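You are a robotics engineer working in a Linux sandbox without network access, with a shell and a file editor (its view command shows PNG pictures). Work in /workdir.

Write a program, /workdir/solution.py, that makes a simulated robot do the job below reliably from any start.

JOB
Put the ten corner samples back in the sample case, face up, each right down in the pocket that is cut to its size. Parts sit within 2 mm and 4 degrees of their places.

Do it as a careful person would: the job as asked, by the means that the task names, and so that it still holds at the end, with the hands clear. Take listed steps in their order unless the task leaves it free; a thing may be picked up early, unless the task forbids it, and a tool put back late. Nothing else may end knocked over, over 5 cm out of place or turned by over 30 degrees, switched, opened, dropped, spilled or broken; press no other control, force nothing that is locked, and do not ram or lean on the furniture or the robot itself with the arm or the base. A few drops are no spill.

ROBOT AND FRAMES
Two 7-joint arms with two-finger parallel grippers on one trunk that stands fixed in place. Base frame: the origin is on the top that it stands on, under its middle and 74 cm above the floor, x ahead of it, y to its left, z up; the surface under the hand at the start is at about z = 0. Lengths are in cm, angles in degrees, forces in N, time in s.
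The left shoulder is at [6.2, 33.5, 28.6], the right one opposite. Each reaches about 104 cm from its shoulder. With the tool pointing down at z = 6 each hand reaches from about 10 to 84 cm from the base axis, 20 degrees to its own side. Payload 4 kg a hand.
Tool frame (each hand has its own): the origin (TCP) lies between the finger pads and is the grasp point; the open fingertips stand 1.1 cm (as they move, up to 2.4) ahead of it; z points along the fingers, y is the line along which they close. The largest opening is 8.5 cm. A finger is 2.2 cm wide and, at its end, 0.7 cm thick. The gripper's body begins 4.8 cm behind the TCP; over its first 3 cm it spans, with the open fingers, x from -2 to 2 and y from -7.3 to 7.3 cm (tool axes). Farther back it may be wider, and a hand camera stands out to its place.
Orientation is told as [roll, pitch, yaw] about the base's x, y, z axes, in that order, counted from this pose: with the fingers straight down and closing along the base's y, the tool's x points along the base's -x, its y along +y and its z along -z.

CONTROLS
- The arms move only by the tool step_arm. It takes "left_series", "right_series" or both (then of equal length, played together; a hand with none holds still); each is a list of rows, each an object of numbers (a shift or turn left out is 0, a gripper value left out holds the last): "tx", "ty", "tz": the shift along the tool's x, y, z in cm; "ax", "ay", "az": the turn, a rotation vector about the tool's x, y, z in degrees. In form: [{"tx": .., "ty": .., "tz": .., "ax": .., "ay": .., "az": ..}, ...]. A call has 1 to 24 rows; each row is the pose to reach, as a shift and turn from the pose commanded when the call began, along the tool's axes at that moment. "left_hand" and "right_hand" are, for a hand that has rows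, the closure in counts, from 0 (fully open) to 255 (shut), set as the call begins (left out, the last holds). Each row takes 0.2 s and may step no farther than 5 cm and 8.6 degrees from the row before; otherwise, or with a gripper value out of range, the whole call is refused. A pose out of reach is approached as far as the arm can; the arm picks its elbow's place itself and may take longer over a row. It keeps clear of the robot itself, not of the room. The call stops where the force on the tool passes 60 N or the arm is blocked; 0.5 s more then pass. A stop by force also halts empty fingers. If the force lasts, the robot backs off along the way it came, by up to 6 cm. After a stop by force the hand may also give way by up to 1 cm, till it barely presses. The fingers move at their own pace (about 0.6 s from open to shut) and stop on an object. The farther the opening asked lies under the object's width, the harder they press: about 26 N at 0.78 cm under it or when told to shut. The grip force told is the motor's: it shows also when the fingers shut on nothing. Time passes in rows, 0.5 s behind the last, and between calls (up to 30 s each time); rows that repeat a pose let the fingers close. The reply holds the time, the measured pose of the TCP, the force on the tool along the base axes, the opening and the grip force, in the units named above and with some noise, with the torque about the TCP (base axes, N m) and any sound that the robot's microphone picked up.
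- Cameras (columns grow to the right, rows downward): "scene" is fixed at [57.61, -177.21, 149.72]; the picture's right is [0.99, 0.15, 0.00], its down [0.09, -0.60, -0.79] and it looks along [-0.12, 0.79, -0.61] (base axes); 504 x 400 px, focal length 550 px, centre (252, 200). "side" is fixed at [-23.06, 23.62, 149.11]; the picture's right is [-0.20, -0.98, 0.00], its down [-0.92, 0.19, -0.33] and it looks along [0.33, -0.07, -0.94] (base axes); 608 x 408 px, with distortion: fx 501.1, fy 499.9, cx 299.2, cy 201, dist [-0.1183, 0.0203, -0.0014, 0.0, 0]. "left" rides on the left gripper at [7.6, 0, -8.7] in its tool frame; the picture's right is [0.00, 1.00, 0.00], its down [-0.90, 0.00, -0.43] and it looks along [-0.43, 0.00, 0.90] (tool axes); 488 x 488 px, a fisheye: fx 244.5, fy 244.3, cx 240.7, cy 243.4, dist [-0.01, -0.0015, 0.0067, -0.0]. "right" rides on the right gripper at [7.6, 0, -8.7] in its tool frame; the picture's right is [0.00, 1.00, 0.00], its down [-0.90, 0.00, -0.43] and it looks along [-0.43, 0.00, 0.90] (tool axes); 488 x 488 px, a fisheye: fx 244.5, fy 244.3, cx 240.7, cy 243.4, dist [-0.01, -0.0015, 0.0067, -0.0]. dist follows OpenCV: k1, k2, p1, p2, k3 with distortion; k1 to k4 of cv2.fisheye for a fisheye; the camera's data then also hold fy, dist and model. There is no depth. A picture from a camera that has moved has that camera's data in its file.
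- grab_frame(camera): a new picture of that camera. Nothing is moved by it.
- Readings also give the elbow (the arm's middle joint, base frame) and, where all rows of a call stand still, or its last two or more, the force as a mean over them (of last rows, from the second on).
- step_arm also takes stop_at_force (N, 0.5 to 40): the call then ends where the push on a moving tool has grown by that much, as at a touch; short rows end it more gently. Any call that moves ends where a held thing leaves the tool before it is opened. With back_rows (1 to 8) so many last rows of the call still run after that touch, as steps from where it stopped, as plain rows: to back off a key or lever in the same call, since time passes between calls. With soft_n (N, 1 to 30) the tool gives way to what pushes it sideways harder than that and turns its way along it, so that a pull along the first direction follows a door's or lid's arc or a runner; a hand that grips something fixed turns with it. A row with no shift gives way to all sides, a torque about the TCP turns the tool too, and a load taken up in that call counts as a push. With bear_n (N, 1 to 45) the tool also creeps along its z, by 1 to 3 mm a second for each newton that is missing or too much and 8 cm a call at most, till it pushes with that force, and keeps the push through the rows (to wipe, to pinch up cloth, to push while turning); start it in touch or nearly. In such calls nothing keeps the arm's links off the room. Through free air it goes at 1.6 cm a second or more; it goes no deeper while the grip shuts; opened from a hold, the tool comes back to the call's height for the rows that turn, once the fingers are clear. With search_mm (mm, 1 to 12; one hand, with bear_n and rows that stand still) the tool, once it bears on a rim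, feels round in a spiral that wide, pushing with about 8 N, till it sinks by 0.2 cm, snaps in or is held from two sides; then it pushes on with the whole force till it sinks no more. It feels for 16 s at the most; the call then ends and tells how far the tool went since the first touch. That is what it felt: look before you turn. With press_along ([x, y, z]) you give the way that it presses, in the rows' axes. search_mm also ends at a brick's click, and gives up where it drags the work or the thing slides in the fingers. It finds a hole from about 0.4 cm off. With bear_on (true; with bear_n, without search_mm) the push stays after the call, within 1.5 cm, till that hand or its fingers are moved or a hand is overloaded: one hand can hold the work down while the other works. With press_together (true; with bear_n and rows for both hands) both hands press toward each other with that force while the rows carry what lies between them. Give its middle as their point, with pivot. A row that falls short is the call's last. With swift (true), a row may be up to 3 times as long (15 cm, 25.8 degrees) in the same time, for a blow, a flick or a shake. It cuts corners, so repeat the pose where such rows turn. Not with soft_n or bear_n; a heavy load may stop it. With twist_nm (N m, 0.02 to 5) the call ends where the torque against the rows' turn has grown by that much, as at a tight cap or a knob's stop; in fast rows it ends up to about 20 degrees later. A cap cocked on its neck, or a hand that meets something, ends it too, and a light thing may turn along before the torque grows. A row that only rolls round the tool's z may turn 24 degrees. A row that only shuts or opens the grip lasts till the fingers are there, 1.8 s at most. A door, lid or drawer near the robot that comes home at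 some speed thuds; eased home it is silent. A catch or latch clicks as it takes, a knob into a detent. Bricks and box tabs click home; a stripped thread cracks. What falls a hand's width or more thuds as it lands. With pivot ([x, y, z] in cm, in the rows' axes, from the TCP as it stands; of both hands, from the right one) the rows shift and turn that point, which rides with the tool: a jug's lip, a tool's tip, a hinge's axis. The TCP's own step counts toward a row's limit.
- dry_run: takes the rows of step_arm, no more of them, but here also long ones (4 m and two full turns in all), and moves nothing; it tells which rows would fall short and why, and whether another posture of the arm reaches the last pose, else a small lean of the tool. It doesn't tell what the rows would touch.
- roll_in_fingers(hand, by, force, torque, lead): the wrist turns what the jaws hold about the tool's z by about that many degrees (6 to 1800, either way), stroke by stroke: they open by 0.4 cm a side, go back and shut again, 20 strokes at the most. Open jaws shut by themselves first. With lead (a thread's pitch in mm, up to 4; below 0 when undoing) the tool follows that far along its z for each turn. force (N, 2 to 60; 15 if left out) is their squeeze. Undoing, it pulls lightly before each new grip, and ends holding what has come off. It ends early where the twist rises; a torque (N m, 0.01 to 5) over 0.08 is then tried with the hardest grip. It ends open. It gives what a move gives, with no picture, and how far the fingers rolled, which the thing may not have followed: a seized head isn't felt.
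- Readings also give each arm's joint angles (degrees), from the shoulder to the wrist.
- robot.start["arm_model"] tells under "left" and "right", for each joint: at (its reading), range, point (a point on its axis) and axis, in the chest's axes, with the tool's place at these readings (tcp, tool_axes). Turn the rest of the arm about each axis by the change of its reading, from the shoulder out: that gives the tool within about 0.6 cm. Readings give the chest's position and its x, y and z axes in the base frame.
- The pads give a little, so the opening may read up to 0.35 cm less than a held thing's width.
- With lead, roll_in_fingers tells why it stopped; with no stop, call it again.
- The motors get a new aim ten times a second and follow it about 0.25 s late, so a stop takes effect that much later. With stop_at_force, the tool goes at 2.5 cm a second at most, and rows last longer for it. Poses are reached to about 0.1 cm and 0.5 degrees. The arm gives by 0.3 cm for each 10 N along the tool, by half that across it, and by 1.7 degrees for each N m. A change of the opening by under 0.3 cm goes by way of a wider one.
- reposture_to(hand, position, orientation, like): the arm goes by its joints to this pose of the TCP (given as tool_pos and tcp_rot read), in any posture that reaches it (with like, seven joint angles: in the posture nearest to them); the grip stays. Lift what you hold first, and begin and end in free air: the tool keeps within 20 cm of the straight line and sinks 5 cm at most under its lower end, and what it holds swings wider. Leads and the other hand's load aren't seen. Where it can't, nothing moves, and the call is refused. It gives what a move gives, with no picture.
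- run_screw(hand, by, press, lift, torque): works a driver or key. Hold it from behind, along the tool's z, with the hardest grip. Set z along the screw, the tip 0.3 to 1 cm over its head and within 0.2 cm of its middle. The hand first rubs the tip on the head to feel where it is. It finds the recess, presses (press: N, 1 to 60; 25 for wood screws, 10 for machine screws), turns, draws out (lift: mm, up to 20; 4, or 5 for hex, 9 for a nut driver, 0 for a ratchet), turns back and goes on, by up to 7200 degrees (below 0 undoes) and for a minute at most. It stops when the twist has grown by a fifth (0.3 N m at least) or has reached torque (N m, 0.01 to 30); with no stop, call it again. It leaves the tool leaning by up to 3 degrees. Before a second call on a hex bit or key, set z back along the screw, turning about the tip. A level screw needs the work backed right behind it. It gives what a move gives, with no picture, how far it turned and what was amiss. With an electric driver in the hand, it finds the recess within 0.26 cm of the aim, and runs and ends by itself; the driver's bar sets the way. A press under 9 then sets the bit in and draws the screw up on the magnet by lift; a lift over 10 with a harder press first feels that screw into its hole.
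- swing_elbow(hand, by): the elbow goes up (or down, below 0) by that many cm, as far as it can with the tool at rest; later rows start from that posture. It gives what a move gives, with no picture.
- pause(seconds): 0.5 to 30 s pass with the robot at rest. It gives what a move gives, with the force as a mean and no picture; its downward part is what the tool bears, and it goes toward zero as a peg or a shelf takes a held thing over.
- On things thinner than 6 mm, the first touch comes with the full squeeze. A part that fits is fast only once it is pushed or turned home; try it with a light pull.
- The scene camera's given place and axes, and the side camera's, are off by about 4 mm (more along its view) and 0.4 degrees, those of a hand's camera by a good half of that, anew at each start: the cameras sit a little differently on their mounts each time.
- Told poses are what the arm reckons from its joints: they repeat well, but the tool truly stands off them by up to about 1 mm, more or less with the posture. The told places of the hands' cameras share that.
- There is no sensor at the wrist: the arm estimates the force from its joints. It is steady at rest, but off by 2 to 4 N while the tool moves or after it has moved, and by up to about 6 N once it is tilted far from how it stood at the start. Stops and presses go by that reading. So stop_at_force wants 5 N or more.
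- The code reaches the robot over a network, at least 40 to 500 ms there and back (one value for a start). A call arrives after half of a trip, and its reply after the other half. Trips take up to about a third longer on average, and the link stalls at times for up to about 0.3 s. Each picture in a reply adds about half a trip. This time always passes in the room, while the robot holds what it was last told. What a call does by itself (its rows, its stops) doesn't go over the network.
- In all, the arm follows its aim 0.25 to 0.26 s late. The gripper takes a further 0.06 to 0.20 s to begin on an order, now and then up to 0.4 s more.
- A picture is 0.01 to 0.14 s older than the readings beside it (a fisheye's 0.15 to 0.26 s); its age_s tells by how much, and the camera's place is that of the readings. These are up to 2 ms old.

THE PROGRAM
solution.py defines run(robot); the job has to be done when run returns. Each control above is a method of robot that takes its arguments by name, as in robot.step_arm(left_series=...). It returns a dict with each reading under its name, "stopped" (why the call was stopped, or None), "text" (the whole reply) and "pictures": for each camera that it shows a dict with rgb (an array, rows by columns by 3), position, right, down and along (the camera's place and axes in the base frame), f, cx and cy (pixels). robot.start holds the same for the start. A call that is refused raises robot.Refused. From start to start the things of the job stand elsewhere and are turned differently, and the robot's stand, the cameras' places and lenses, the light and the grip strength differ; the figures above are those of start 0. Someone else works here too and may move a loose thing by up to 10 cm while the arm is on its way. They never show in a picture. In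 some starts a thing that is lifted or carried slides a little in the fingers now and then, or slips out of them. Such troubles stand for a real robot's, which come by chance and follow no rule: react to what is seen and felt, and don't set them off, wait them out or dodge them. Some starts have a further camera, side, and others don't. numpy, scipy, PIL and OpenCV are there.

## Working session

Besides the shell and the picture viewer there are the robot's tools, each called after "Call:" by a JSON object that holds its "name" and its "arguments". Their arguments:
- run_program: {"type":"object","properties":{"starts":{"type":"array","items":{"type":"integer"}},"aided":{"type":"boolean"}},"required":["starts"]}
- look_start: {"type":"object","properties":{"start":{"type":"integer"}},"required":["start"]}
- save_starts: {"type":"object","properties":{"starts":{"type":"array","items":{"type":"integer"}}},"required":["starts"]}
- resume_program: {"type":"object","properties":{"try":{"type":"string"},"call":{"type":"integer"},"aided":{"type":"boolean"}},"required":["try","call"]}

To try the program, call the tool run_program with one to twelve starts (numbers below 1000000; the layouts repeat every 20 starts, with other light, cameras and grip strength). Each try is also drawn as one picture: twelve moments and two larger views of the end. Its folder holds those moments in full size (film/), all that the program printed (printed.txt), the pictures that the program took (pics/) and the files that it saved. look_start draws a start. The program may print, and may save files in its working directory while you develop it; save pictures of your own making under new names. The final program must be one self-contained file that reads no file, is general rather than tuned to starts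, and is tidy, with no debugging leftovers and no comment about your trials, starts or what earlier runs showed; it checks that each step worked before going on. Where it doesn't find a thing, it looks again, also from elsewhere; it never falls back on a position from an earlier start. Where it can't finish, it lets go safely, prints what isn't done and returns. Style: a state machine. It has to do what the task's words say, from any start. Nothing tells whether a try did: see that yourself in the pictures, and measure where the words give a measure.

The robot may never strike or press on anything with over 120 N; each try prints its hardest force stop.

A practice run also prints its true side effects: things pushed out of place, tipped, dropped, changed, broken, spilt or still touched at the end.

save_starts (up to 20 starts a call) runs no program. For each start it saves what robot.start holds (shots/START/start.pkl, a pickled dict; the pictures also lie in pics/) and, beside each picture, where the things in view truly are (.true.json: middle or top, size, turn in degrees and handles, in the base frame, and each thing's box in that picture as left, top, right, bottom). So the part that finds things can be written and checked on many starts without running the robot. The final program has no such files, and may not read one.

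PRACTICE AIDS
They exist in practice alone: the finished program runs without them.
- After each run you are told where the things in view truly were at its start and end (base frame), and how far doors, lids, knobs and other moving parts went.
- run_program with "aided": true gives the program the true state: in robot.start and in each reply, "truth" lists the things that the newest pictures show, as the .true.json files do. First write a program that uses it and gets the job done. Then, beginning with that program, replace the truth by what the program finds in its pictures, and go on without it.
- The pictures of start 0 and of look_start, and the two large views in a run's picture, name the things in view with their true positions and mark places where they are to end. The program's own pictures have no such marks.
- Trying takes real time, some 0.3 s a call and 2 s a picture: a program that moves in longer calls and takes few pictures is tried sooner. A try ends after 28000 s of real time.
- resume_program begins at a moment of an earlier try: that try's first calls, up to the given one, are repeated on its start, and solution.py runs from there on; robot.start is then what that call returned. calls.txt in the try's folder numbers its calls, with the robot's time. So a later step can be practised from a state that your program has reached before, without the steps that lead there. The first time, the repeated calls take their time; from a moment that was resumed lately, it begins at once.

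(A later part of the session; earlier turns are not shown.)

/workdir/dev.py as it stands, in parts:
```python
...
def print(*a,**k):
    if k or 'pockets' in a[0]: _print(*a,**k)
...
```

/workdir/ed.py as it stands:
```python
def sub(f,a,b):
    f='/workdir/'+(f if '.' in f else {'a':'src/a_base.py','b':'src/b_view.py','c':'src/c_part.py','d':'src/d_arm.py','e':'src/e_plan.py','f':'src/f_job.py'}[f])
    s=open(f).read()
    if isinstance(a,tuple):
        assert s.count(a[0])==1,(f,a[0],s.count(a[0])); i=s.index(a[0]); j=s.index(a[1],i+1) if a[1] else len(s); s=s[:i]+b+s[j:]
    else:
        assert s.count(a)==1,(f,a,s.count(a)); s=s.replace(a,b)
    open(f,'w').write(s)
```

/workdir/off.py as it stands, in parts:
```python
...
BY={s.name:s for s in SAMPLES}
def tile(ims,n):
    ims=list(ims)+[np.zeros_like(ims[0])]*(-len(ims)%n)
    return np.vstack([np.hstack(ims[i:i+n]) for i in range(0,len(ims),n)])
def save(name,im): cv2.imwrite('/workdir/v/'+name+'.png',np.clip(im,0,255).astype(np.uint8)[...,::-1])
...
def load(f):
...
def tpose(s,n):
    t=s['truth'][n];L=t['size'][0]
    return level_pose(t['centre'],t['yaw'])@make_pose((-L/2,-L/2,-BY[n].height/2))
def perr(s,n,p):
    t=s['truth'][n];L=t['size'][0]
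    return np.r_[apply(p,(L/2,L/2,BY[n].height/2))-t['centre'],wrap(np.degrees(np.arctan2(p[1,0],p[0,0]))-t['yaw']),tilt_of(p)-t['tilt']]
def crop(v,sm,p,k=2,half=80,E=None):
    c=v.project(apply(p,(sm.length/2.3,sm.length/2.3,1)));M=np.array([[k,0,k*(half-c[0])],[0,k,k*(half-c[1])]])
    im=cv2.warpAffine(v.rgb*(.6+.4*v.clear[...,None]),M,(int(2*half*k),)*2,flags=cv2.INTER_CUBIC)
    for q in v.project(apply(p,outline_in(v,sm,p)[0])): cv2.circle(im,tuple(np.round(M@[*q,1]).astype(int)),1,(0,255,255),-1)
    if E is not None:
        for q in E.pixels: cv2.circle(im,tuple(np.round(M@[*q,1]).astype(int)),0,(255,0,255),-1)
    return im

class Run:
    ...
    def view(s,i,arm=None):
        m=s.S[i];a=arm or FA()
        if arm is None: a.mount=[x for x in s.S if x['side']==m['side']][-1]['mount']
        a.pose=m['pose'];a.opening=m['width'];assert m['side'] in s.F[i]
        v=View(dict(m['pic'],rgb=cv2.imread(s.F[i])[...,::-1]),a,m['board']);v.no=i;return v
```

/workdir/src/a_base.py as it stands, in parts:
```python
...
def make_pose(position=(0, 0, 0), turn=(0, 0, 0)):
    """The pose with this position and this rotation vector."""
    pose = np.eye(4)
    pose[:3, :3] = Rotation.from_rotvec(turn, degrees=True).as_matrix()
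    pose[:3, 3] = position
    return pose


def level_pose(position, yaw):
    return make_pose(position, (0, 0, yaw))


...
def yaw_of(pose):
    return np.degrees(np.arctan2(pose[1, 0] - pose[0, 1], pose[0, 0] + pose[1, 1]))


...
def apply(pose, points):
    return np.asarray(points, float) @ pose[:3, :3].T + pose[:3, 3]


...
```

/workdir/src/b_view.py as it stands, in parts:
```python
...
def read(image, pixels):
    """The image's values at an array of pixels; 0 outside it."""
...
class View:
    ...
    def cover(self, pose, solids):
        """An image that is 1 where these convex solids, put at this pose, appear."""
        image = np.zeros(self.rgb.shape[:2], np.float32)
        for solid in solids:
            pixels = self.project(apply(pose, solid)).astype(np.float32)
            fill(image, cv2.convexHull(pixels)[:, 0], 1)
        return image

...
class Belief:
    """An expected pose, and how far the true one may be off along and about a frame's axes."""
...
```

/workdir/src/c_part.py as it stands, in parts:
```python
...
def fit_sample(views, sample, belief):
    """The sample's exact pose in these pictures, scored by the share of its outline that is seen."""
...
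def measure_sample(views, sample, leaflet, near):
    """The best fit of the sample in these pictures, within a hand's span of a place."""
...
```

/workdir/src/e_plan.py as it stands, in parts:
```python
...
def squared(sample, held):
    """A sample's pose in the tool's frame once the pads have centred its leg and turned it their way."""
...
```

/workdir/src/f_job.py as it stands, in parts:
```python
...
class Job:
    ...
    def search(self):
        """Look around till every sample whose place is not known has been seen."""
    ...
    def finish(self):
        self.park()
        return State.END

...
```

```bash
cd /workdir && cat > t11.py <<'E'
import re,glob
for d in sorted(glob.glob('runs/009*')):
    L=open(d+'/log.txt').read().split('\n');st='';pf=''
    for l in L:
        p=l.split()
        if len(p)<2: continue
        if p[1].isupper() and p[1]!='STOP': st=p[1]
        if st=='PICK' and p[1]=='fit': pf=re.search(r'err \[(.*?)\]',l)[1].split()[2]
        if st=='CARRY' and p[1]=='fit': cur=d[-2:]+' '+p[2]+' '+p[3]+' '+p[4]+' pickz '+pf+' '+re.sub(r'\s+',' ',l[l.index('err'):])
        if 'stop_at_force=6' in l and 'in seat' in l:
            z=float(re.search(r'in seat \[(.*?)\]',l)[1].split()[2])
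            print(('**' if z>.25 else '  '),cur,'z',z)
E
python t11.py; awk '$1>782 && $1<794' runs/009_start15/log.txt | cut -c1-170
```

```text
   t1 red [24] 1.00 pickz -0.01 err [ 0.07 -0.1 0.02 0.52 0.42 1. ] chg [ 0.04 0.08 -0.02] [-0.11 0.59 0.29] z -0.06
   t1 gilt [38] 0.81 pickz 0.01 err [-0.05 -0.02 -0.1 0.07 1.06 1. ] chg [-0.06 0.03 0.03] [-0.35 0.8 0.13] z 0.15
** t1 white [46] 0.96 pickz -0.01 err [ 0.05 -0. 0.07 -0.13 1.33 1. ] chg [ 0.03 0. -0.02] [-0.22 1.02 0.02] z 0.45
   t1 walnut [54] 0.90 pickz -0.01 err [ 0.07 -0.02 0.01 -0.24 0.54 0. ] chg [ 0.02 0.07 -0.04] [-0.05 -0.2 -0.16] z 0.04
   t1 blue [62] 1.00 pickz -0.08 err [ 0.05 -0.06 0.01 -0.5 0.58 1. ] chg [-0.13 -0.01 -0.07] [-0.02 -0.29 0.1 ] z 0.01
** t1 black [80] 0.97 pickz -0.04 err [ 0.04 -0.04 0.04 0.25 0.46 1. ] chg [0.1 0.09 0. ] [-0.19 -0.31 -0.25] z 0.43
** t1 green [88] 1.00 pickz 0.01 err [ 0.04 -0.03 0.04 -0.61 0.1 1. ] chg [-0.04 0.1 -0.06] [-0.2 0.02 0.21] z 0.53
** t1 oak [96] 0.93 pickz -0.08 err [ 0.07 -0. -0.05 -0.06 0.44 1. ] chg [-0.04 -0.01 0. ] [-0.04 -0.4 0.06] z 0.34
   t1 cherry [104] 0.96 pickz -0.02 erry [104] 0.96 err [ 0.1 -0.12 -0.09 0.77 0.41 1. ] chg [-0.09 0.01 0.11] [-0.03 -0.21 -0.14] z -0.03
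   t1 silver [112] 0.43 pickz -0.09 err [ 0.14 0.07 0.48 -0.82 7. 10. ] chg [ 0.24 -0.01 0. ] [ 0.3 -7.15 -0.18] z 0.19
   15 red [25] 0.74 pickz -0.05 err [-0.19 -0.08 -0. 0.24 3.48 5. ] chg [ 0.03 -0.01 0.06] [ 0.32 -3.67 -0.14] z -0.02
   15 gilt [33] 0.84 pickz -0.06 err [-0.05 -0.05 -0.07 -0.02 1.39 0. ] chg [-0.06 -0. 0. ] [-0.38 1.02 0.1 ] z 0.04
   15 white [41] 0.98 pickz -0.03 err [-0.01 0.05 0.06 -0.35 0.4 1. ] chg [0.02 0. 0.02] [-0.11 0.23 0.14] z -0.05
   15 walnut [49] 0.93 pickz -0.04 err [-0.17 -0.01 -0.02 0.3 0.63 0. ] chg [ 0.05 -0.04 -0.1 ] [ 0.32 0.43 -0.3 ] z 0.13
   15 blue [57] 1.00 pickz -0.05 err [-0.02 0.06 0.02 -0.09 0.54 0. ] chg [0.02 0. 0.01] [-0.02 -0.28 0.09] z -0.02
   15 black [65] 1.00 pickz 0.02 err [ 0.06 -0.15 -0.05 -0.16 0.8 0. ] chg [-0.06 0.09 0.01] [ 0.34 0.37 -0.04] z 0.14
   15 green [73] 0.45 pickz -0.1 err [-0.18 -0.02 0.12 0.27 0.84 1. ] chg [ 0.01 -0. -0.16] [-0.05 0.76 0.03] z 0.07
   15 oak [86] 0.98 pickz -0.18 err [-0.03 -0.04 0.03 -0.39 1.62 3. ] chg [ 0.01 0.01 -0.08] [-0.67 -1.47 0.19] z 0.06
   15 cherry [99] 0.94 pickz -0.14 erry [99] 0.94 err [ 0.03 0.01 -0.12 0.12 0.74 1. ] chg [-0.07 0.01 0.01] [ 0.04 0.57 -0.12] z -0.07
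   15 cherry [107] 0.96 pickz -0.11 erry [107] 0.96 err [ 0.01 -0.04 -0.02 -0.18 1.67 2. ] chg [-0.05 -0. 0.02] [-0.41 0.98 0.08] z -0.09
   15 cherry [118] 0.96 pickz -0.07 erry [118] 0.96 err [-0. -0.03 -0.02 0.29 0.83 2. ] chg [-0.03 -0.02 0.08] [-0.39 0.32 0.01] z -0.07
** 15 cherry [129] 0.98 pickz -0.1 erry [129] 0.98 err [-0. 0.02 -0.08 0.53 1.46 1. ] chg [-0.01 0.01 0.05] [-0.26 0.74 -0.04] z 0.4
** 15 cherry [137] 0.91 pickz -0.02 erry [137] 0.91 err [-0.11 -0.04 -0.04 -0.17 0.63 0. ] chg [-0.08 -0.02 0.12] [ 0.1 -0.02 0.04] z 0.32
   15 cherry [145] 0.94 pickz -0.08 erry [145] 0.94 err [-0.01 0.01 -0.05 -0.23 0.67 1. ] chg [-0.01 0.01 0.08] [-0.17 0.4 -0.06] z -0.07
** 15 silver [153] 0.75 pickz 0.05 err [-0.19 0.22 0.06 0.17 1.14 2. ] chg [ 0.31 -0. -0.11] [-0.08 -0.57 0.11] z 0.52
   t2 red [22] 0.98 pickz -0.02 err [ 0.07 -0.05 0.01 0.14 0.72 1. ] chg [ 0. 0.09 -0.01] [0.04 0.55 0.07] z 0.11
   t2 gilt [30] 0.76 pickz -0.12 err [-0.02 -0.05 -0.1 0.07 0.42 0. ] chg [-0.1 0.04 0.03] [-0.12 -0.34 0.03] z -0.02
   t2 white [38] 1.00 pickz -0.04 err [-0.01 0.01 0.07 -0.4 4.52 5. ] chg [-0.05 0.01 0.06] [-0.12 -4.56 0.1 ] z 0.02
** t2 walnut [46] 0.90 pickz -0.02 err [ 0.04 -0.03 -0.03 0.15 0.3 1. ] chg [ 0.05 0.09 -0.04] [-0.15 0.06 -0.05] z 0.32
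   t2 blue [54] 1.00 pickz -0.07 err [-0.03 -0.01 -0.06 0.02 0.14 1. ] chg [-0.02 0. 0.02] [-0.12 0.18 0.18] z 0.01
   t2 black [62] 0.93 pickz -0.01 err [ 0.1 0.01 0.06 -0.14 0.77 0. ] chg [ 0.22 0.07 -0.03] [-0.19 0.34 0.03] z 0.06
** t2 green [70] 1.00 pickz -0.02 err [ 0.13 -0.07 0.08 0.18 0.31 1. ] chg [ 0.09 0.09 -0.08] [-0.03 -0.11 0.02] z 0.58
   t2 oak [83] 0.98 pickz -0.05 err [-0.01 -0.05 0.02 0.25 0.3 1. ] chg [-0.08 0. -0.02] [ 0.3 -0.21 0.06] z -0.01
** t2 cherry [99] 0.96 pickz -0.15 erry [99] 0.96 err [-0.04 -0.03 -0.08 -0.12 0.56 0. ] chg [-0.1 0.02 0.04] [0.23 0.54 0.02] z 0.36
   t2 silver [107] 0.65 pickz -0.05 err [ 0.02 -0.05 -0.02 -0.42 1.33 5. ] chg [ 0.05 0.07 -0.15] [ 0.12 1.37 -0.12] z -0.09
   t7 red [33] 0.73 pickz -0.07 err [-0. -0.11 -0.03 -0.19 0.73 2. ] chg [ 0.01 0.08 -0.05] [ 0.01 0.77 -0.01] z 0.07
   t7 gilt [41] 0.75 pickz -0.14 err [ 0.11 -0.02 -0.02 0.39 0.64 3. ] chg [-0.04 0.02 -0.04] [-0.34 0.25 0.02] z 0.06
   t7 white [49] 1.00 pickz -0.06 err [ 0.08 0.03 -0.04 0.06 0.24 1. ] chg [-0.02 0.03 -0.04] [-0. -0.22 -0.16] z -0.0
** t7 walnut [57] 0.79 pickz 0.02 err [ 0.11 -0.03 -0. 0.16 0.65 0. ] chg [-0.02 0.05 -0.02] [-0.04 0.61 -0.06] z 0.97
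   t7 walnut [65] 0.83 pickz 0.08 err [0.11 0.01 0.03 0.46 0.5 0. ] chg [-0.04 -0.03 0.03] [-0.09 -0.12 0.04] z 0.01
   t7 blue [73] 0.96 pickz -0.06 err [ 0.09 0.04 -0.05 -0.29 0.18 1. ] chg [ 0.04 0.03 -0.14] [ 0.18 -0.05 -0.31] z 0.17
** t7 black [81] 0.98 pickz -0.07 err [-0.06 -0.19 0.02 -0.29 0.56 1. ] chg [ 0.06 0.07 -0.06] [-0.28 0.35 -0.01] z 0.42
   t7 green [89] 1.00 pickz -0.04 err [-0.07 -0.1 0.06 -0.23 0.69 0. ] chg [ 0.08 0.07 -0.08] [0.04 0.69 0.03] z 0.12
   t7 oak [103] 0.95 pickz -0.1 err [ 0.15 -0.03 -0.03 0.27 0.28 0. ] chg [-0.09 0.01 -0.01] [ 0.11 -0.08 0.03] z -0.03
   t7 cherry [111] 0.98 pickz -0.13 erry [111] 0.98 err [ 0.04 -0.04 -0.1 -0.13 0.72 0. ] chg [-0.01 0.01 0.04] [ 0.08 -0.68 -0.07] z -0.1
** t7 silver [126] 0.45 pickz -0.16 err [ 0.56 0.5 0.02 -0.03 11.33 0. ] chg [ 0.93 0.05 -0.02] [ 0.23 -11.2 -0.12] z 0.35
** t7 silver [133] 0.68 pickz -0.05 err [ 0.21 0.21 0.17 -0.02 1.5 3. ] chg [ 0.29 0.07 -0.2 ] [ 0.14 -1.42 -0.09] z 0.41
 782.4    step 6 [ 35.3 -27.9   9.9] off 0.10 0.30 F [-1.1, -0.5, 0.5] w 8.5 [-42  52 -83 129  62  62  34]
 782.4   meas cherry [110, 111] 0.81 err [-0.03 -0.    0.04 -0.3   2.19  0.  ]
 782.4   meas cherry [110, 111] 0.83 err [-0.03  0.    0.04 -0.27  1.8   0.  ]
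 782.4 PLAN cherry right
 782.4    dry every row is in reach
 782.4   grip cost 2.13 yaw 90 lean 0 open 0.9 [0.7 3.3 3.1] spot None
 782.4 PICK cherry right
 786.2    step 7 [ 32.6 -26.8   9.6] off 0.05 0.16 F [-0.9, -0.9, 1.0] w 8.5 [-37  53 -85 133  63  65  47]
 786.2   fit cherry [110, 111, 112] 0.81 err [-0.02 -0.    0.01 -0.39  1.72  0.  ] chg [-0.01  0.01 -0.03] [-0.08  0.04 -0.12]
 786.2   fit cherry [112] 1.00 err [ 0.04 -0.05 -0.09 -0.32  1.32  0.  ] chg [-0.01  0.06 -0.06] [-0.2   0.35  0.06]
 788.1    step 1 right_hand=185 [ 32.6 -26.8   9.6] off 0.01 0.00 F [-1.4, -0.6, 1.0] w 2.34 [-37  53 -85 133  63  65  47]
 791.5    STOP stopped in row 13 (right hand): the force on the tool changed by as much as was asked; the
 791.5    step 13 stop_at_force=8 [ 32.6 -26.9   5.2] off 0.24 0.25 F [-2.2, -1.2, 1.6] w 2.34 [-33  58 -78 135  73  62  41]
 791.5 !!! Setback the fingers met something beside the cherry sample
 791.5 RECOVER cherry right
 792.3    step 1 [ 32.6 -26.9   5.2] off 0.00 0.00 F [-2.3, -1.1, 1.4] w 2.34 [-33  58 -78 135  73  62  41]
```

```bash
cd /workdir && cat > ins.py <<'E'
import re,sys
d=sys.argv[1]
for n in sys.argv[2:]:
    on=0
    for l in open('runs/'+d+'/log.txt'):
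        p=l.split()
        if len(p)<2: continue
        if p[1].isupper() and p[1]!='STOP':
            on=p[1]=='INSERT' and p[2]==n
            if on: print('--',d,n)
        elif on and p[1]!='STOP': print(re.sub(r'\s+',' ',l)[:170])
E
python ins.py 009_start1 white black oak; python ins.py 009_start7 walnut black;python ins.py 009_start2 walnut
```

```text
-- 009_start1 white
 257.5 step 5 [28.6 -2.8 8.3] off 0.09 0.28 F [-1.0, -0.5, 0.3] w 2.44 in seat [-0.07 -0. 3.28] [ 0.13 -0.25 -0.01] 
 259.3 step 6 stop_at_force=8 [28.5 -2.9 6.1] off 0.03 0.06 F [-1.3, -0.6, 1.2] w 2.44 in seat [0.02 0.02 1.1 ] [ 0.03 0.05 -0.01] 
 261.6 step 13 stop_at_force=6 [28.5 -2.8 5.4] off 1.03 0.46 F [-0.8, 0.5, 0.1] w 2.44 in seat [-0.04 -0.03 0.45] [ 0.23 0.45 -0.11] 
 267.1 the right tool went since the first touch [0.0, 0.01, -0.16] 
 267.1 step 3 bear_n=8 search_mm=3 [28.5 -2.8 5.1] off 0.32 0.22 F [-1.4, 0.0, 1.7] w 2.48 in seat [-0.03 -0.04 0.12] [ 0.23 0.25 -0.01] 
 268.3 step 1 right_hand=164 [28.5 -2.8 5.1] off 0.00 0.00 F [-0.7, -0.1, 2.0] w 3.07 [ 54 33 1 119 -1 28 -7] 
 270.1 step 6 [28.5 -2.8 9.5] off 0.05 0.00 F [-0.7, -0.3, -0.5] w 3.07 [ 54 27 1 117 0 36 -8] 
 270.1 truth white [1.9, 3.7] 0 -135.0 seat-true [-0.05 0. 0. ] [37.5, -8.0, 1.8] 
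-- 009_start1 black
 501.1 step 5 [40.9 -8.9 8.2] off 0.06 0.31 F [0.3, -1.2, -0.8] w 2.31 in seat [-0.04 -0.03 3.27] [-0.21 -0.21 0.09] 
 502.9 step 6 stop_at_force=8 [40.9 -9. 6. ] off 0.07 0.37 F [0.7, -1.7, 0.7] w 2.31 in seat [0.02 0.08 1.11] [ 0.2 -0.01 -0.31] 
 503.9 step 2 [40.8 -9. 6. ] off 0.05 0.00 F [0.3, -0.9, 0.3] w 2.31 in seat [0.05 0.01 1.13] [ 0.2 -0.01 -0.31] 
 504.9 step 2 [40.8 -8.9 6. ] off 0.05 0.00 F [0.2, -1.1, -0.1] w 2.31 in seat [-0.03 -0.02 1.1 ] [ 0.2 -0.01 -0.31] 
 507.3 step 13 stop_at_force=6 [40.9 -8.9 5.3] off 1.02 0.32 F [-0.4, -1.1, 0.9] w 2.31 in seat [-0.05 0.02 0.43] [ 0.5 0.08 -0.31] 
 513.5 the left tool went since the first touch [-0.11, 0.12, 0.01] 
 513.5 step 3 bear_n=8 search_mm=3 [40.8 -8.8 5. ] off 0.37 1.00 F [1.3, -1.3, -0.6] w 2.31 in seat [-0.06 -0.08 0.12] [ 1.39 -0.12 0.08] 
 514.4 step 1 left_hand=168 [40.8 -8.8 5. ] off 0.02 0.00 F [1.8, -1.5, -0.5] w 2.9 [ 79 57 54 87 -50 61 -58] 
 516.2 step 6 [40.8 -8.8 9.5] off 0.02 0.00 F [0.9, -2.0, 1.2] w 2.9 [ 80 53 56 86 -46 65 -61] 
 516.2 truth black [1.9, 4.0] 0 -135.0 seat-true [ 0.07 -0.15 -0.1 ] [37.5, -8.0, 1.8] 
-- 009_start1 oak
 645.1 step 5 [ 45.1 -13.8 8.3] off 0.09 0.18 F [-1.1, -0.4, -0.5] w 1.95 in seat [ 0.07 -0.06 3.3 ] [-0.17 -0.06 0.01] 
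 646.9 step 6 stop_at_force=8 [ 45.2 -13.8 6.2] off 0.09 0.24 F [-1.5, -0.6, 0.2] w 1.95 in seat [-0.07 0. 1.15] [0.23 0.04 0.01] 
 647.9 step 2 [ 45.2 -13.9 6.2] off 0.09 0.00 F [-0.6, -0.4, -0.3] w 1.95 in seat [-0. 0.07 1.16] [0.23 0.04 0.01] 
 648.9 step 2 [ 45.2 -13.9 6.1] off 0.09 0.00 F [-0.9, -0.1, 0.2] w 1.95 in seat [0.02 0.07 1.04] [0.23 0.04 0.01] 
 649.9 step 2 [ 45.2 -13.8 6.2] off 0.10 0.00 F [-0.1, -1.6, 1.1] w 1.95 in seat [-0.05 -0.05 1.15] [0.23 0.04 0.01] 
 650.9 step 2 [ 45.1 -13.8 6.1] off 0.07 0.00 F [-0.8, -1.8, 0.7] w 1.95 in seat [ 0.05 -0.05 1.11] [0.23 0.04 0.01] 
 651.9 step 2 [ 45.2 -13.9 6. ] off 0.11 0.00 F [-1.1, -1.1, 0.6] w 1.95 in seat [0.01 0.04 1.01] [0.23 0.04 0.01] 
 654.2 step 13 stop_at_force=6 [ 45.2 -13.8 5.4] off 1.03 0.00 F [-2.1, -0.1, 0.2] w 1.95 in seat [0. 0.04 0.34] [0.23 0.04 0.01] 
 655.4 step 1 right_hand=178 [ 45.2 -13.8 5.4] off 0.01 0.00 F [-2.0, -0.3, 1.0] w 2.57 [ 22 38 -5 107 5 35 104] 
 657.2 step 6 [ 45.2 -13.8 9.9] off 0.06 0.00 F [-1.2, -1.5, 0.5] w 2.57 [ 21 33 -6 105 5 42 104] 
 657.2 truth oak [1.9, 3.6] 0 -135.0 seat-true [-0.06 -0.07 -0.02] [37.5, -8.0, 1.8] 
-- 009_start7 walnut
 397.5 step 5 [41. -3.3 8.2] off 0.05 0.34 F [0.4, -0.6, -0.1] w 2.64 in seat [0.02 0.01 3.27] [0.18 0.24 0.18] 
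 399.4 step 6 stop_at_force=8 [40.9 -3.3 6.1] off 0.05 0.45 F [0.3, -0.1, 1.2] w 2.64 in seat [ 0.06 -0.02 1.11] [ 0.18 -0.27 -0.32] 
 400.5 step 2 [41. -3.3 6.1] off 0.04 0.10 F [0.7, -0.3, -0.4] w 2.64 in seat [-0.02 0.01 1.08] [ 0.08 -0.27 -0.32] 
 402.4 step 13 stop_at_force=6 [41. -3.2 6. ] off 1.58 0.22 F [-0.4, 0.1, 1.2] w 2.64 in seat [-0.1 0.01 0.97] [ 0.28 -0.17 -0.32] 
 405.3 the right tool went since the first touch [-0.18, -0.04, -0.71] 
 405.3 step 3 bear_n=8 search_mm=3 [40.8 -3.3 5.2] off 0.82 1.49 F [-0.6, 0.2, 0.6] w 2.64 in seat [ 0.05 -0.05 0.24] [ 0.78 1.23 -0.23] 
 406.4 step 1 right_hand=158 [40.8 -3.3 5.2] off 0.01 0.10 F [-0.8, -0.3, 0.0] w 3.25 [ 40 39 0 104 2 36 2] 
 408.3 step 6 [40.8 -3.3 9.7] off 0.02 0.10 F [-0.4, 0.2, -1.4] w 3.25 [ 40 34 -1 102 2 43 2] 
 408.3 truth walnut [1.9, 4.4] 3 -136.0 seat-true [ 0.16 -0.02 -0.18] [37.5, -8.0, 1.8] 
-- 009_start7 walnut
 454.6 step 5 [46.6 -4.4 8.3] off 0.06 0.16 F [0.5, -0.6, -0.3] w 2.64 in seat [ 0.04 -0.01 3.26] [-0.09 -0.06 0.11] 
 456.5 step 6 stop_at_force=8 [46.6 -4.4 6.1] off 0.08 0.29 F [-0.1, -0.5, 1.4] w 2.64 in seat [ 0.06 -0.04 1.09] [-0.09 0.24 0.11] 
 457.6 step 2 [46.7 -4.4 6.1] off 0.06 0.10 F [-0.2, -0.6, 0.1] w 2.64 in seat [-0.05 0.01 1.09] [-0.09 0.24 0.01] 
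 458.7 step 2 [46.7 -4.4 6.1] off 0.05 0.10 F [-0.1, -0.3, 0.6] w 2.64 in seat [-0.06 0.02 1.1 ] [-0.09 0.34 0.01] 
 459.9 step 2 [46.7 -4.4 6.1] off 0.04 0.00 F [-0.2, -0.4, 0.5] w 2.64 in seat [-0.06 0.02 1.1 ] [-0.09 0.34 0.01] 
 461.0 step 2 [46.6 -4.5 6.1] off 0.04 0.00 F [0.0, 0.2, -0.1] w 2.64 in seat [0.02 0.01 1.11] [-0.09 0.34 0.01] 
 464.4 step 13 stop_at_force=6 [46.6 -4.5 5. ] off 0.60 0.20 F [-0.6, 0.1, 1.9] w 2.64 in seat [ 0.04 -0. 0.01] [-0.09 0.14 0.01] 
 465.5 step 1 right_hand=158 [46.6 -4.5 5. ] off 0.01 0.00 F [0.2, -0.1, 0.6] w 3.25 [ 20 46 -24 95 25 45 80] 
 467.4 step 6 [46.6 -4.5 9.5] off 0.04 0.10 F [-0.5, -1.1, -1.1] w 3.25 [ 19 42 -27 93 22 51 81] 
 467.4 truth walnut [1.9, 3.9] 0 -135.0 seat-true [ 0.13 -0.02 -0. ] [37.5, -8.0, 1.8] 
-- 009_start7 black
 579.3 step 5 [40.9 -8.9 8.2] off 0.05 0.30 F [0.5, 0.4, -1.3] w 2.29 in seat [-0.04 -0.01 3.3 ] [-0.23 -0.03 -0.18] 
 581.2 step 6 stop_at_force=8 [40.9 -8.9 6. ] off 0.06 0.39 F [-0.1, 0.8, -0.4] w 2.29 in seat [-0.06 -0.02 1.09] [-0.23 -0.03 0.32] 
 582.4 step 2 [40.8 -9. 6. ] off 0.07 0.00 F [-0.6, 1.0, 0.0] w 2.29 in seat [ 0.05 -0.03 1.11] [-0.23 -0.03 0.32] 
 583.5 step 2 [40.8 -9. 6. ] off 0.04 0.00 F [-0.3, 0.8, 0.0] w 2.29 in seat [ 0.04 -0.04 1.1 ] [-0.23 -0.03 0.32] 
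 584.6 step 2 [40.9 -9. 6. ] off 0.08 0.00 F [-0.9, 0.8, 0.4] w 2.29 in seat [-0.06 0.02 1.13] [-0.23 -0.03 0.32] 
 585.7 step 2 [40.9 -9. 6. ] off 0.05 0.00 F [-1.0, 1.1, 0.3] w 2.29 in seat [-0.05 0.01 1.13] [-0.23 -0.03 0.32] 
 586.8 step 2 [40.8 -9. 6. ] off 0.07 0.00 F [-0.8, 0.8, 0.0] w 2.29 in seat [ 0.04 -0.04 1.1 ] [-0.23 -0.03 0.32] 
 589.5 step 13 stop_at_force=6 [40.8 -9. 5.3] off 1.03 0.32 F [0.2, 1.3, 0.0] w 2.29 in seat [ 0.01 -0.01 0.42] [-0.23 -0.33 0.22] 
 599.0 the left tool went since the first touch [-0.1, 0.13, -0.04] 
 599.0 step 3 bear_n=8 search_mm=3 [40.7 -8.9 4.9] off 0.45 1.43 F [-0.1, 0.5, 0.5] w 2.29 in seat [ 0.02 -0.09 0.05] [ 1.17 -0.13 0.01] 
 600.4 step 1 left_hand=168 [40.7 -8.8 4.9] off 0.02 0.00 F [0.2, 0.0, 0.1] w 2.87 [ 61 48 19 86 -19 48 -81] 
 602.3 step 6 [40.7 -8.9 9.4] off 0.05 0.00 F [0.2, 1.1, -0.7] w 2.87 [ 62 44 20 84 -17 54 -82] 
 602.3 truth black [1.9, 4.0] 0 -135.0 seat-true [ 0.06 -0.23 -0.02] [37.4, -8.0, 1.8] 
-- 009_start2 walnut
 319.4 step 5 [40.8 -3.3 8.2] off 0.03 0.38 F [2.0, -0.8, -0.4] w 2.64 in seat [-0.04 -0.01 3.31] [ 0.01 0.36 -0.1 ] 
 321.3 step 6 stop_at_force=8 [40.9 -3.3 6. ] off 0.04 0.26 F [2.2, -1.5, 1.0] w 2.64 in seat [-0.02 0.01 1.06] [-0.09 -0.14 -0.2 ] 
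 324.1 step 13 stop_at_force=6 [40.9 -3.3 5.3] off 0.96 0.10 F [1.0, -2.0, -0.1] w 2.64 in seat [-0.03 0.02 0.32] [-0.19 -0.14 -0.2 ] 
 325.7 step 1 left_hand=158 [40.9 -3.3 5.3] off 0.03 0.10 F [0.9, -2.1, 0.0] w 3.24 [ 66 46 32 94 -31 49 -66] 
 327.7 step 6 [40.8 -3.4 9.8] off 0.08 0.00 F [1.1, 0.9, 0.3] w 3.24 [ 67 42 34 92 -28 54 -68] 
 327.7 truth walnut [1.9, 3.9] 0 -135.0 seat-true [ 0.12 -0.01 0. ] [37.5, -8.0, 1.8] 
```

```bash
cd /workdir && ls runs | tr '\n' ' '; nproc; cat > t12.py <<'E'
from off import *
from multiprocessing import Pool
def one(d):
    out=[]
    try: R=Run(d)
    except Exception as e: return out
    for i,m in enumerate(R.S):
        if m['tag']!='carry' or m.get('held') is None: continue
        sm=BY[m['name']];v=R.view(i);tool=m['pose'];row=[]
        for sp in((0.08,0.04,0.06,0.3,0.8,0.25),(0.3,0.04,0.15,0.5,3,0.25)):
            s,p=fit_sample([v],sm,Belief(tool@squared(sm,m['held']),sp,tool@make_pose((0,0,2))))
            row.append(np.r_[s,perr(m,sm.name,p)])
        q=tool@squared(sm,m['held'])
        out.append((d[5:],i,sm.name,m['truth'][sm.name]['tilt'],row,perr(m,sm.name,q),tool[:3,:3].T@perr(m,sm.name,q)[:3]))
    return out
if __name__=='__main__':
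    O=sum(Pool(4).map(one,sorted(glob.glob('runs/00[6-9]*'))),[])
    for d,i,n,t,r,e,et in O:
        if n=='silver' or t>=4 or abs(r[0][0]-r[1][0])>.15: print(d,i,n,t,r[0][[0,1,2,3,5]],r[1][[0,1,2,3,5]],'prior',et)
    print(len(O))
E
OMP_NUM_THREADS=1 python t12.py
```

```text
003_start0 004_start0 005_start1 005_start16 006_start20 006_start24 006_start28 006_start33 006_start39 006_start45 006_start53 006_start6 007_start1 007_start15 008_start15 009_start1 009_start15 009_start2 009_start7 2
007_start15 179 black 3 [ 0.48 -0.33 -0.27 -0.54  1.41] [ 0.96 -0.02 -0.08 -0.02  0.09] prior [-0.57 -0.02  0.57]
007_start15 258 silver 1 [ 0.7  -0.05  0.01 -0.   -0.71] [ 0.75 -0.23  0.2   0.09  0.95] prior [-0.04  0.01  0.06]
009_start1 112 silver 10 [ 0.28 -0.12 -0.2   0.48 -8.69] [ 0.43  0.14  0.07  0.48 -3.  ] prior [-0.04  0.05 -0.37]
009_start15 25 red 5 [ 0.74 -0.19 -0.08  0.   -2.37] [ 0.74 -0.19 -0.08 -0.   -1.52] prior [-0.21 -0.06 -0.14]
009_start15 153 silver 2 [ 0.8  -0.18  0.18  0.01 -0.81] [ 0.75 -0.19  0.22  0.06 -0.86] prior [-0.03  0.03  0.05]
009_start2 38 white 5 [ 0.98 -0.01  0.01  0.07 -1.86] [ 1.   -0.01  0.01  0.07 -0.48] prior [ 0.07 -0.02 -0.19]
009_start2 107 silver 5 [ 0.69  0.01 -0.07 -0.05 -4.16] [ 0.65  0.02 -0.05 -0.02 -3.67] prior [-0.09 -0.02  0.13]
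009_start7 126 silver 0 [ 0.72 -0.08 -0.17 -0.08  0.79] [ 0.45  0.56  0.5   0.02 11.33] prior [-0.16 -0.01  0.17]
009_start7 133 silver 3 [ 0.53 -0.01 -0.01  0.03 -2.34] [ 0.68  0.21  0.21  0.17 -1.5 ] prior [ 0.   -0.07  0.05]
66
```

```bash
cd /workdir && cat > t13.py <<'E'
from off import *
ims=[]
for d,i in(('009_start15',153),('009_start7',133),('009_start1',112)):
    R=Run(d);m=R.S[i];sm=BY['silver'];v=R.view(i);tool=m['pose']
    s,p=fit_sample([v],sm,Belief(tool@squared(sm,m['held']),(0.3,0.04,0.15,0.5,3,0.25),tool@make_pose((0,0,2))))
    ims.append(crop(v,sm,p,2.2,105))
save('sil',tile(ims,3))
E
python t13.py
```

```text
(no output)
```

View /workdir/v/sil.png

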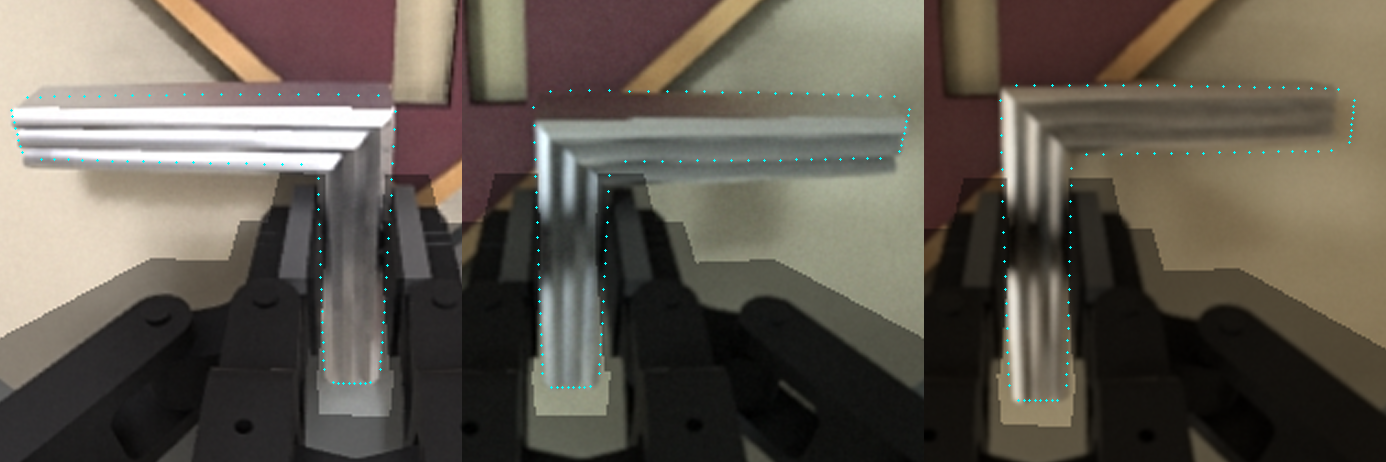

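```bash
cd /workdir && cp -r src src_009 && cat > t14.py <<'E'
from off import *
from multiprocessing import Pool
def one(d):
    out=[]
    try: R=Run(d)
    except Exception as e: return out
    sm=BY['silver']
    for i,m in enumerate(R.S):
        if m['name']!='silver': continue
        if m['tag']=='carry':
            v=R.view(i);tool=m['pose'];row=[]
            for sp in((0.08,0.04,0.06,0.3,0.8,0.25),(0.3,0.04,0.15,0.5,3,0.25)):
                s,p=fit_sample([v],sm,Belief(tool@squared(sm,m['held']),sp,tool@make_pose((0,0,2))))
                row.append(np.r_[s,perr(m,sm.name,p)[[0,1,2,4]]])
            out.append('%s %d hold %s %s'%(d[5:],i,*row))
        if m['tag']=='measure' and R.S[i-1]['tag']!='measure' and i+1<len(R.S):
            V=[R.view(i),R.view(i+1)];c=apply(tpose(R.S[i+1],'silver'),sm.middle)
            s,p=measure_sample(V,sm,m['leaflet'],c)
            out.append('%s %d meas %s'%(d[5:],i,np.r_[s,perr(R.S[i+1],sm.name,p)]))
    return out
if __name__=='__main__':
    print('\n'.join(sum(Pool(2).map(one,sorted(glob.glob('runs/00[7-9]*'))),[])))
E
OMP_NUM_THREADS=1 python t14.py | grep meas
python - <<'E'
from ed import sub
sub('b',('    def section(self):','SHORT_ROW ='),'''    def face(self):
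        """The face's part of a leg's cross section."""
        return np.array(self.moulding) * (self.width, 1)

    def section(self):
        """A leg's cross section, from the outer foot over the face to the inner foot."""
        return np.array([(0, 0), *self.face(), (self.width, 0)])

    def legs(self, section=None):
        """The corner points of each leg, or of a part of its cross section."""
        section = self.section() if section is None else section
        leg = np.array([(x, y, z) for y, z in section for x in (y, self.length)])
        return leg, leg[:, [1, 0, 2]]

    def headroom(self, points):
        """How far the nearest of these points is above the face."""
        below = np.interp(points[:, :2].min(1), *self.face().T, left=0, right=0)
        return (points[:, 2] - below * (points[:, :2].max(1) <= self.length)).min()


''')
sub('c',('def outline_in','    rows = []'),'''def finished_part(sample):
    """The part of the cross section that shows the finish. Silver sides mirror what is beside them."""
    return sample.face() if sample.name == "silver" else sample.section()


def outline_in(view, sample, pose):
    """Points on the outline of the sample's finish as the camera sees it, with the ways along and out."""
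    section, face = finished_part(sample), sample.face()
''')
sub('c',('    shows = ((read','    chance = read(paint'),'''    itself = view.cover(pose, sample.legs(finished_part(sample)))
    shows = (read(view.clear, probes).min(1) > 0.99) & (read(itself, probes)[:, -1] < 0.5)
''')
E
echo; OMP_NUM_THREADS=1 python t14.py
```

```text
007_start15 254 meas [ 0.84  0.01 -0.04 -0.11 -0.37  1.53]
009_start1 107 meas [ 0.8   0.16 -0.09 -0.13 -0.97  5.18]
009_start15 148 meas [ 0.92  0.    0.   -0.03  0.03  2.82]
009_start2 102 meas [ 0.8   0.17 -0.02 -0.05 -0.53  2.48]
009_start7 114 meas [ 0.78  0.14  0.09 -0.27 -0.33  0.25]
009_start7 121 meas [ 0.89 -0.07 -0.27 -0.23  0.78  1.09]
009_start7 128 meas [ 0.76 -0.03 -0.13 -0.05 -0.41  4.43]

007_start15 254 meas [ 0.81  0.    0.01 -0.03  0.09  1.01]
007_start15 258 hold [ 0.88 -0.04  0.   -0.02 -0.78] [ 0.88 -0.05  0.02  0.01 -0.88]
009_start1 107 meas [ 0.72  0.16 -0.08 -0.1  -0.96  5.75]
009_start1 112 hold [ 0.28  0.23  0.14  0.31 -9.46] [ 0.42  0.15  0.07  0.52 -3.37]
009_start15 148 meas [ 0.86  0.01  0.02 -0.02  0.18  2.84]
009_start15 153 hold [ 0.85 -0.01  0.04 -0.02 -0.57] [ 0.87 -0.02  0.06 -0.01 -0.51]
009_start2 102 meas [ 0.77  0.17 -0.02 -0.03 -0.58  2.79]
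009_start2 107 hold [ 0.69  0.01 -0.07 -0.05 -4.18] [ 0.69  0.02 -0.05 -0.02 -3.45]
009_start7 114 meas [ 0.73  0.13  0.12 -0.07  0.07  2.39]
009_start7 121 meas [ 0.75 -0.06 -0.23 -0.13  0.15  0.38]
009_start7 126 hold [ 0.88 -0.09 -0.18 -0.09  0.66] [ 0.88 -0.08 -0.17 -0.07  0.5 ]
009_start7 128 meas [ 0.78 -0.03 -0.13 -0.03 -0.42  4.27]
009_start7 133 hold [ 0.79 -0.16 -0.16 -0.03 -1.27] [ 0.8  -0.14 -0.15 -0.02 -0.71]
```

```bash
cd /workdir && python - <<'E'
from ed import sub
sub('c',('def lying_near','def measure_sample'),'''def fit_either(views, sample, likely, possible):
    """The fit with the likely belief, unless the one with the wider belief is clearly better."""
    usual, unusual = (fit_sample(views, sample, belief) for belief in (likely, possible))
    return usual if usual.score > unusual.score - 0.1 else unusual


def fit_lying(views, sample, rough):
    """The fit of a sample that lies at about this pose, most likely level."""
    middle = level_pose(apply(rough, sample.middle), yaw_of(rough))
    level = middle @ make_pose(-sample.middle)
    return fit_either(views, sample, Belief(level, (0.5, 0.5, 0.6, 0.3, 0.3, 5), middle),
                      Belief(rough, (0.5, 0.5, 0.6, 7, 7, 5), middle))


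''')
sub('c',('    return max((fit_sample(views, sample, lying_near',None),'''    return max((fit_lying(views, sample, pose) for score, pose in rough if score > least),
               key=lambda sighting: sighting.score)


''')
E
cat > t15.py <<'E'
from off import *
from multiprocessing import Pool
def one(d):
    out=[];R=Run(d)
    for i,m in enumerate(R.S):
        if m['tag']=='measure' and R.S[i-1]['tag']!='measure' and i+3<len(R.S) and R.S[i+3]['tag']=='pick':
            sm=BY[m['name']];V=[R.view(i+k) for k in range(4)];m=R.S[i+3];rough=m['places'][sm.name]
            middle = level_pose(apply(rough, sm.middle), yaw_of(rough));level = middle @ make_pose(-sm.middle)
            r=[fit_sample(V,sm,b) for b in(Belief(level, (0.5, 0.5, 0.6, 0.3, 0.3, 5), middle),Belief(rough, (0.5, 0.5, 0.6, 7, 7, 5), middle))]
            out.append((d[5:],i,sm.name,m['truth'][sm.name]['tilt'],*[np.r_[s,perr(m,sm.name,p)] for s,p in r]))
    return out
if __name__=='__main__':
    O=sum(Pool(2).map(one,sorted(glob.glob('runs/00[7-9]*'))),[])
    for o in O:
        if o[3]>0 or o[2]=='silver' or o[5][0]-o[4][0]>.06: print(*o)
    for k in(4,5): print(np.sqrt(np.mean([o[k]**2 for o in O if o[3]==0 and o[4][0]>.5],0)))
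E
OMP_NUM_THREADS=1 python t15.py
```

```text
multiprocessing.pool.RemoteTraceback: 
"""
Traceback (most recent call last):
  File "/workdir/t15.py", line 4, in one
    out=[];R=Run(d)
             ~~~^^^
  File "/workdir/off.py", line 48, in __init__
    s.d=d if d.startswith('runs') else 'runs/'+d; s.S=pickle.load(open(s.d+'/meta.pkl','rb'))
                                                                  ~~~~^^^^^^^^^^^^^^^^^^^^^^
FileNotFoundError: [Errno 2] No such file or directory: 'runs/008_start15/meta.pkl'
"""

The above exception was the direct cause of the following exception:

Traceback (most recent call last):
  File "/workdir/t15.py", line 13, in <module>
    O=sum(Pool(2).map(one,sorted(glob.glob('runs/00[7-9]*'))),[])
          ~~~~~~~~~~~^^^^^^^^^^^^^^^^^^^^^^^^^^^^^^^^^^^^^^^^
FileNotFoundError: [Errno 2] No such file or directory: 'runs/008_start15/meta.pkl'
```

```bash
cd /workdir && sed -i 's/00\[7-9\]/00[79]/' t15.py && OMP_NUM_THREADS=1 python t15.py
```

```text
007_start15 92 gilt 3 [ 0.84 -0.04  0.06  0.05 -0.31 -1.55] [ 0.84 -0.05  0.05  0.03 -0.11 -0.44]
007_start15 100 gilt 3 [ 0.8  -0.06 -0.03  0.06 -0.28 -1.5 ] [ 0.83 -0.07 -0.04  0.02 -0.11 -0.35]
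007_start15 108 gilt 4 [ 0.71  0.01  0.    0.06  0.21 -2.46] [ 0.68 -0.   -0.    0.03  0.42 -1.25]
007_start15 116 gilt 3 [ 0.75 -0.05  0.05  0.06 -0.39 -1.65] [ 0.78 -0.05  0.04  0.02 -0.25 -0.36]
007_start15 175 black 4 [ 0.51 -0.33 -0.32 -0.01 -0.25 -3.57] [ 0.62 -0.31 -0.36 -0.31 -0.33  1.03]
007_start15 183 black 4 [ 0.66 -0.03  0.02  0.11 -0.53 -2.26] [ 0.64 -0.06  0.02  0.08 -0.13  0.31]
007_start15 191 black 4 [ 0.63  0.01  0.02  0.11 -1.1  -2.44] [ 0.66 -0.03  0.01  0.09 -0.54  0.41]
007_start15 199 black 4 [ 0.49 -0.26 -0.31 -0.04 -0.53 -3.46] [ 0.68 -0.05 -0.04  0.05 -0.11  2.52]
007_start15 254 silver 8 [ 0.72 -0.06  0.02 -0.44  0.09 -7.22] [ 0.86 -0.    0.03  0.01  0.1   0.31]
009_start1 33 gilt 2 [ 0.85  0.   -0.01  0.01  0.14 -1.29] [ 0.87  0.   -0.01  0.01  0.24 -0.02]
009_start1 99 cherry 17 [  0.41   0.32  -0.06  -0.47  -0.62 -16.97] [ 0.92  0.11  0.01  0.02  0.2  -1.07]
009_start1 107 silver 0 [ 0.72  0.03 -0.03 -0.05  0.17  0.22] [ 0.7   0.04 -0.04 -0.04  0.23  1.59]
009_start15 68 green 0 [ 0.64 -0.1  -0.14 -0.07  0.14  0.16] [ 0.74 -0.09 -0.13 -0.06 -0.03  1.89]
009_start15 148 silver 8 [ 0.7  -0.05  0.02 -0.5   0.21 -7.22] [0.84 0.   0.06 0.01 0.27 0.18]
009_start2 65 green 8 [ 0.74  0.07 -0.04 -0.32  0.67 -7.03] [ 0.95  0.12  0.   -0.02  0.46  0.26]
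009_start2 86 cherry 9 [ 0.66 -0.02  0.03  0.09  1.43 -7.72] [ 0.93 -0.02  0.02 -0.01 -0.34 -1.15]
009_start2 102 silver 0 [ 0.7   0.15 -0.05 -0.07 -0.42  0.56] [ 0.7   0.12 -0.02 -0.04 -0.07  4.65]
009_start7 60 walnut 3 [ 0.82  0.1   0.04  0.06  0.24 -1.23] [0.84 0.09 0.04 0.08 0.36 0.17]
009_start7 106 cherry 8 [ 0.73 -0.01 -0.16 -0.03  1.64 -6.68] [ 0.88 -0.03 -0.16 -0.1  -0.04 -0.3 ]
009_start7 121 silver 0 [ 0.65 -0.05 -0.23 -0.13  0.2   0.07] [ 0.67 -0.05 -0.23 -0.12  0.15  0.26]
009_start7 128 silver 0 [ 0.76 -0.05 -0.14 -0.06 -0.15  0.13] [ 0.78 -0.05 -0.13 -0.06 -0.13  0.51]
[0.83 0.1  0.08 0.06 0.23 0.23]
[0.83 0.1  0.08 0.07 0.25 1.17]
```

```bash
cd /workdir && python - <<'E'
import json,glob
for s in range(20):
    T={}
    for f in glob.glob('shots/%d/**/*.true.json'%s,recursive=True):
        j=json.load(open(f));j=j if isinstance(j,list) else j.get('things',j)
        for t in j: T[t['name']]=t
    print(s,len(T),[(n.split()[0],t['tilt'],t['foot_top_z'],t['centre'][:2]) for n,t in T.items() if 'corner' in n and t['tilt']>1])
E
python - <<'E'
from off import *
R=Run('009_start1');last=None
for i,m in enumerate(R.S):
    t=m['truth'].get('cherry')
    if t and (t['tilt'],t['centre'])!=last and i<104: last=(t['tilt'],t['centre']);print(i,m['tag'],m['name'],last,t['foot_top_z'])
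print(R.S[99]['truth']['silver']['centre'],R.S[99]['truth']['cream work board'])
E
```

```text
0 13 []
1 13 [('cherry', 17, [0.0, 4.1], [20.9, -45.0])]
2 13 [('green', 8, [0.0, 3.1], [58.4, 18.6]), ('cherry', 9, [-0.2, 3.3], [26.0, -54.7])]
3 13 [('green', 9, [0.0, 3.2], [56.5, 34.9]), ('cherry', 10, [-0.1, 3.3], [19.9, -39.3])]
4 13 [('silver', 11, [-0.7, 3.3], [23.9, 38.7]), ('cherry', 12, [0.0, 3.6], [19.7, -51.7])]
5 13 [('walnut', 8, [0.0, 3.2], [52.5, 20.8]), ('green', 16, [0.0, 4.0], [55.1, 36.8]), ('cherry', 10, [0.0, 3.3], [25.9, -53.1])]
6 13 [('silver', 7, [0.0, 2.8], [24.9, 38.6]), ('blue', 16, [0.0, 3.6], [53.7, -46.6])]
7 13 [('silver', 10, [0.0, 3.2], [18.1, 28.3]), ('cherry', 8, [-0.2, 3.1], [23.0, -55.3])]
8 13 [('silver', 14, [0.0, 3.7], [23.3, 39.8])]
9 13 [('oak', 9, [0.0, 3.6], [38.3, -57.0]), ('silver', 7, [-0.1, 2.8], [25.1, 34.5]), ('green', 7, [0.0, 3.2], [57.1, 17.0]), ('cherry', 11, [-0.2, 3.5], [20.5, -52.1])]
10 13 [('silver', 8, [-0.1, 3.0], [21.6, 34.9]), ('green', 7, [0.0, 3.3], [56.5, 26.1]), ('cherry', 8, [0.0, 3.1], [18.1, -42.8])]
11 13 [('green', 8, [0.0, 3.5], [55.7, 23.4])]
12 13 [('blue', 12, [-0.4, 3.2], [50.8, -53.9]), ('green', 8, [0.0, 3.5], [55.4, 32.1]), ('cherry', 8, [0.0, 3.3], [23.1, -54.2])]
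13 13 []
14 13 [('silver', 7, [0.0, 2.8], [19.8, 31.9]), ('blue', 9, [0.0, 3.3], [49.2, -52.8]), ('green', 10, [0.0, 3.3], [52.8, 35.8]), ('cherry', 9, [0.0, 3.2], [25.1, -53.9])]
15 13 [('silver', 8, [0.0, 2.9], [18.6, 17.9])]
16 13 [('silver', 7, [0.0, 2.8], [20.1, 22.8])]
17 13 [('black', 9, [-0.1, 3.5], [40.0, 32.0]), ('green', 9, [0.0, 3.2], [56.2, 22.2]), ('cherry', 8, [0.0, 3.4], [24.8, -59.1])]
18 13 [('green', 8, [0.0, 3.1], [55.2, 23.2])]
19 13 [('black', 13, [0.0, 4.0], [34.5, 25.9]), ('green', 10, [0.0, 3.9], [49.3, 20.6]), ('cherry', 18, [0.0, 4.2], [20.9, -63.0])]
0 find_case None (17, [20.9, -45.0, 2.0]) [0.0, 4.1]
103 pick cherry (2, [21.4, -45.1, 6.3]) [5.1, 7.5]
[25.3, 32.6, 1.8] {'name': 'cream work board', 'centre': [37.5, -8.0, 0.5], 'size': [88.0, 33.0, 0.9], 'yaw': -90.0, 'tilt': 0, 'foot_top_z': [0.0, 0.9]}
```

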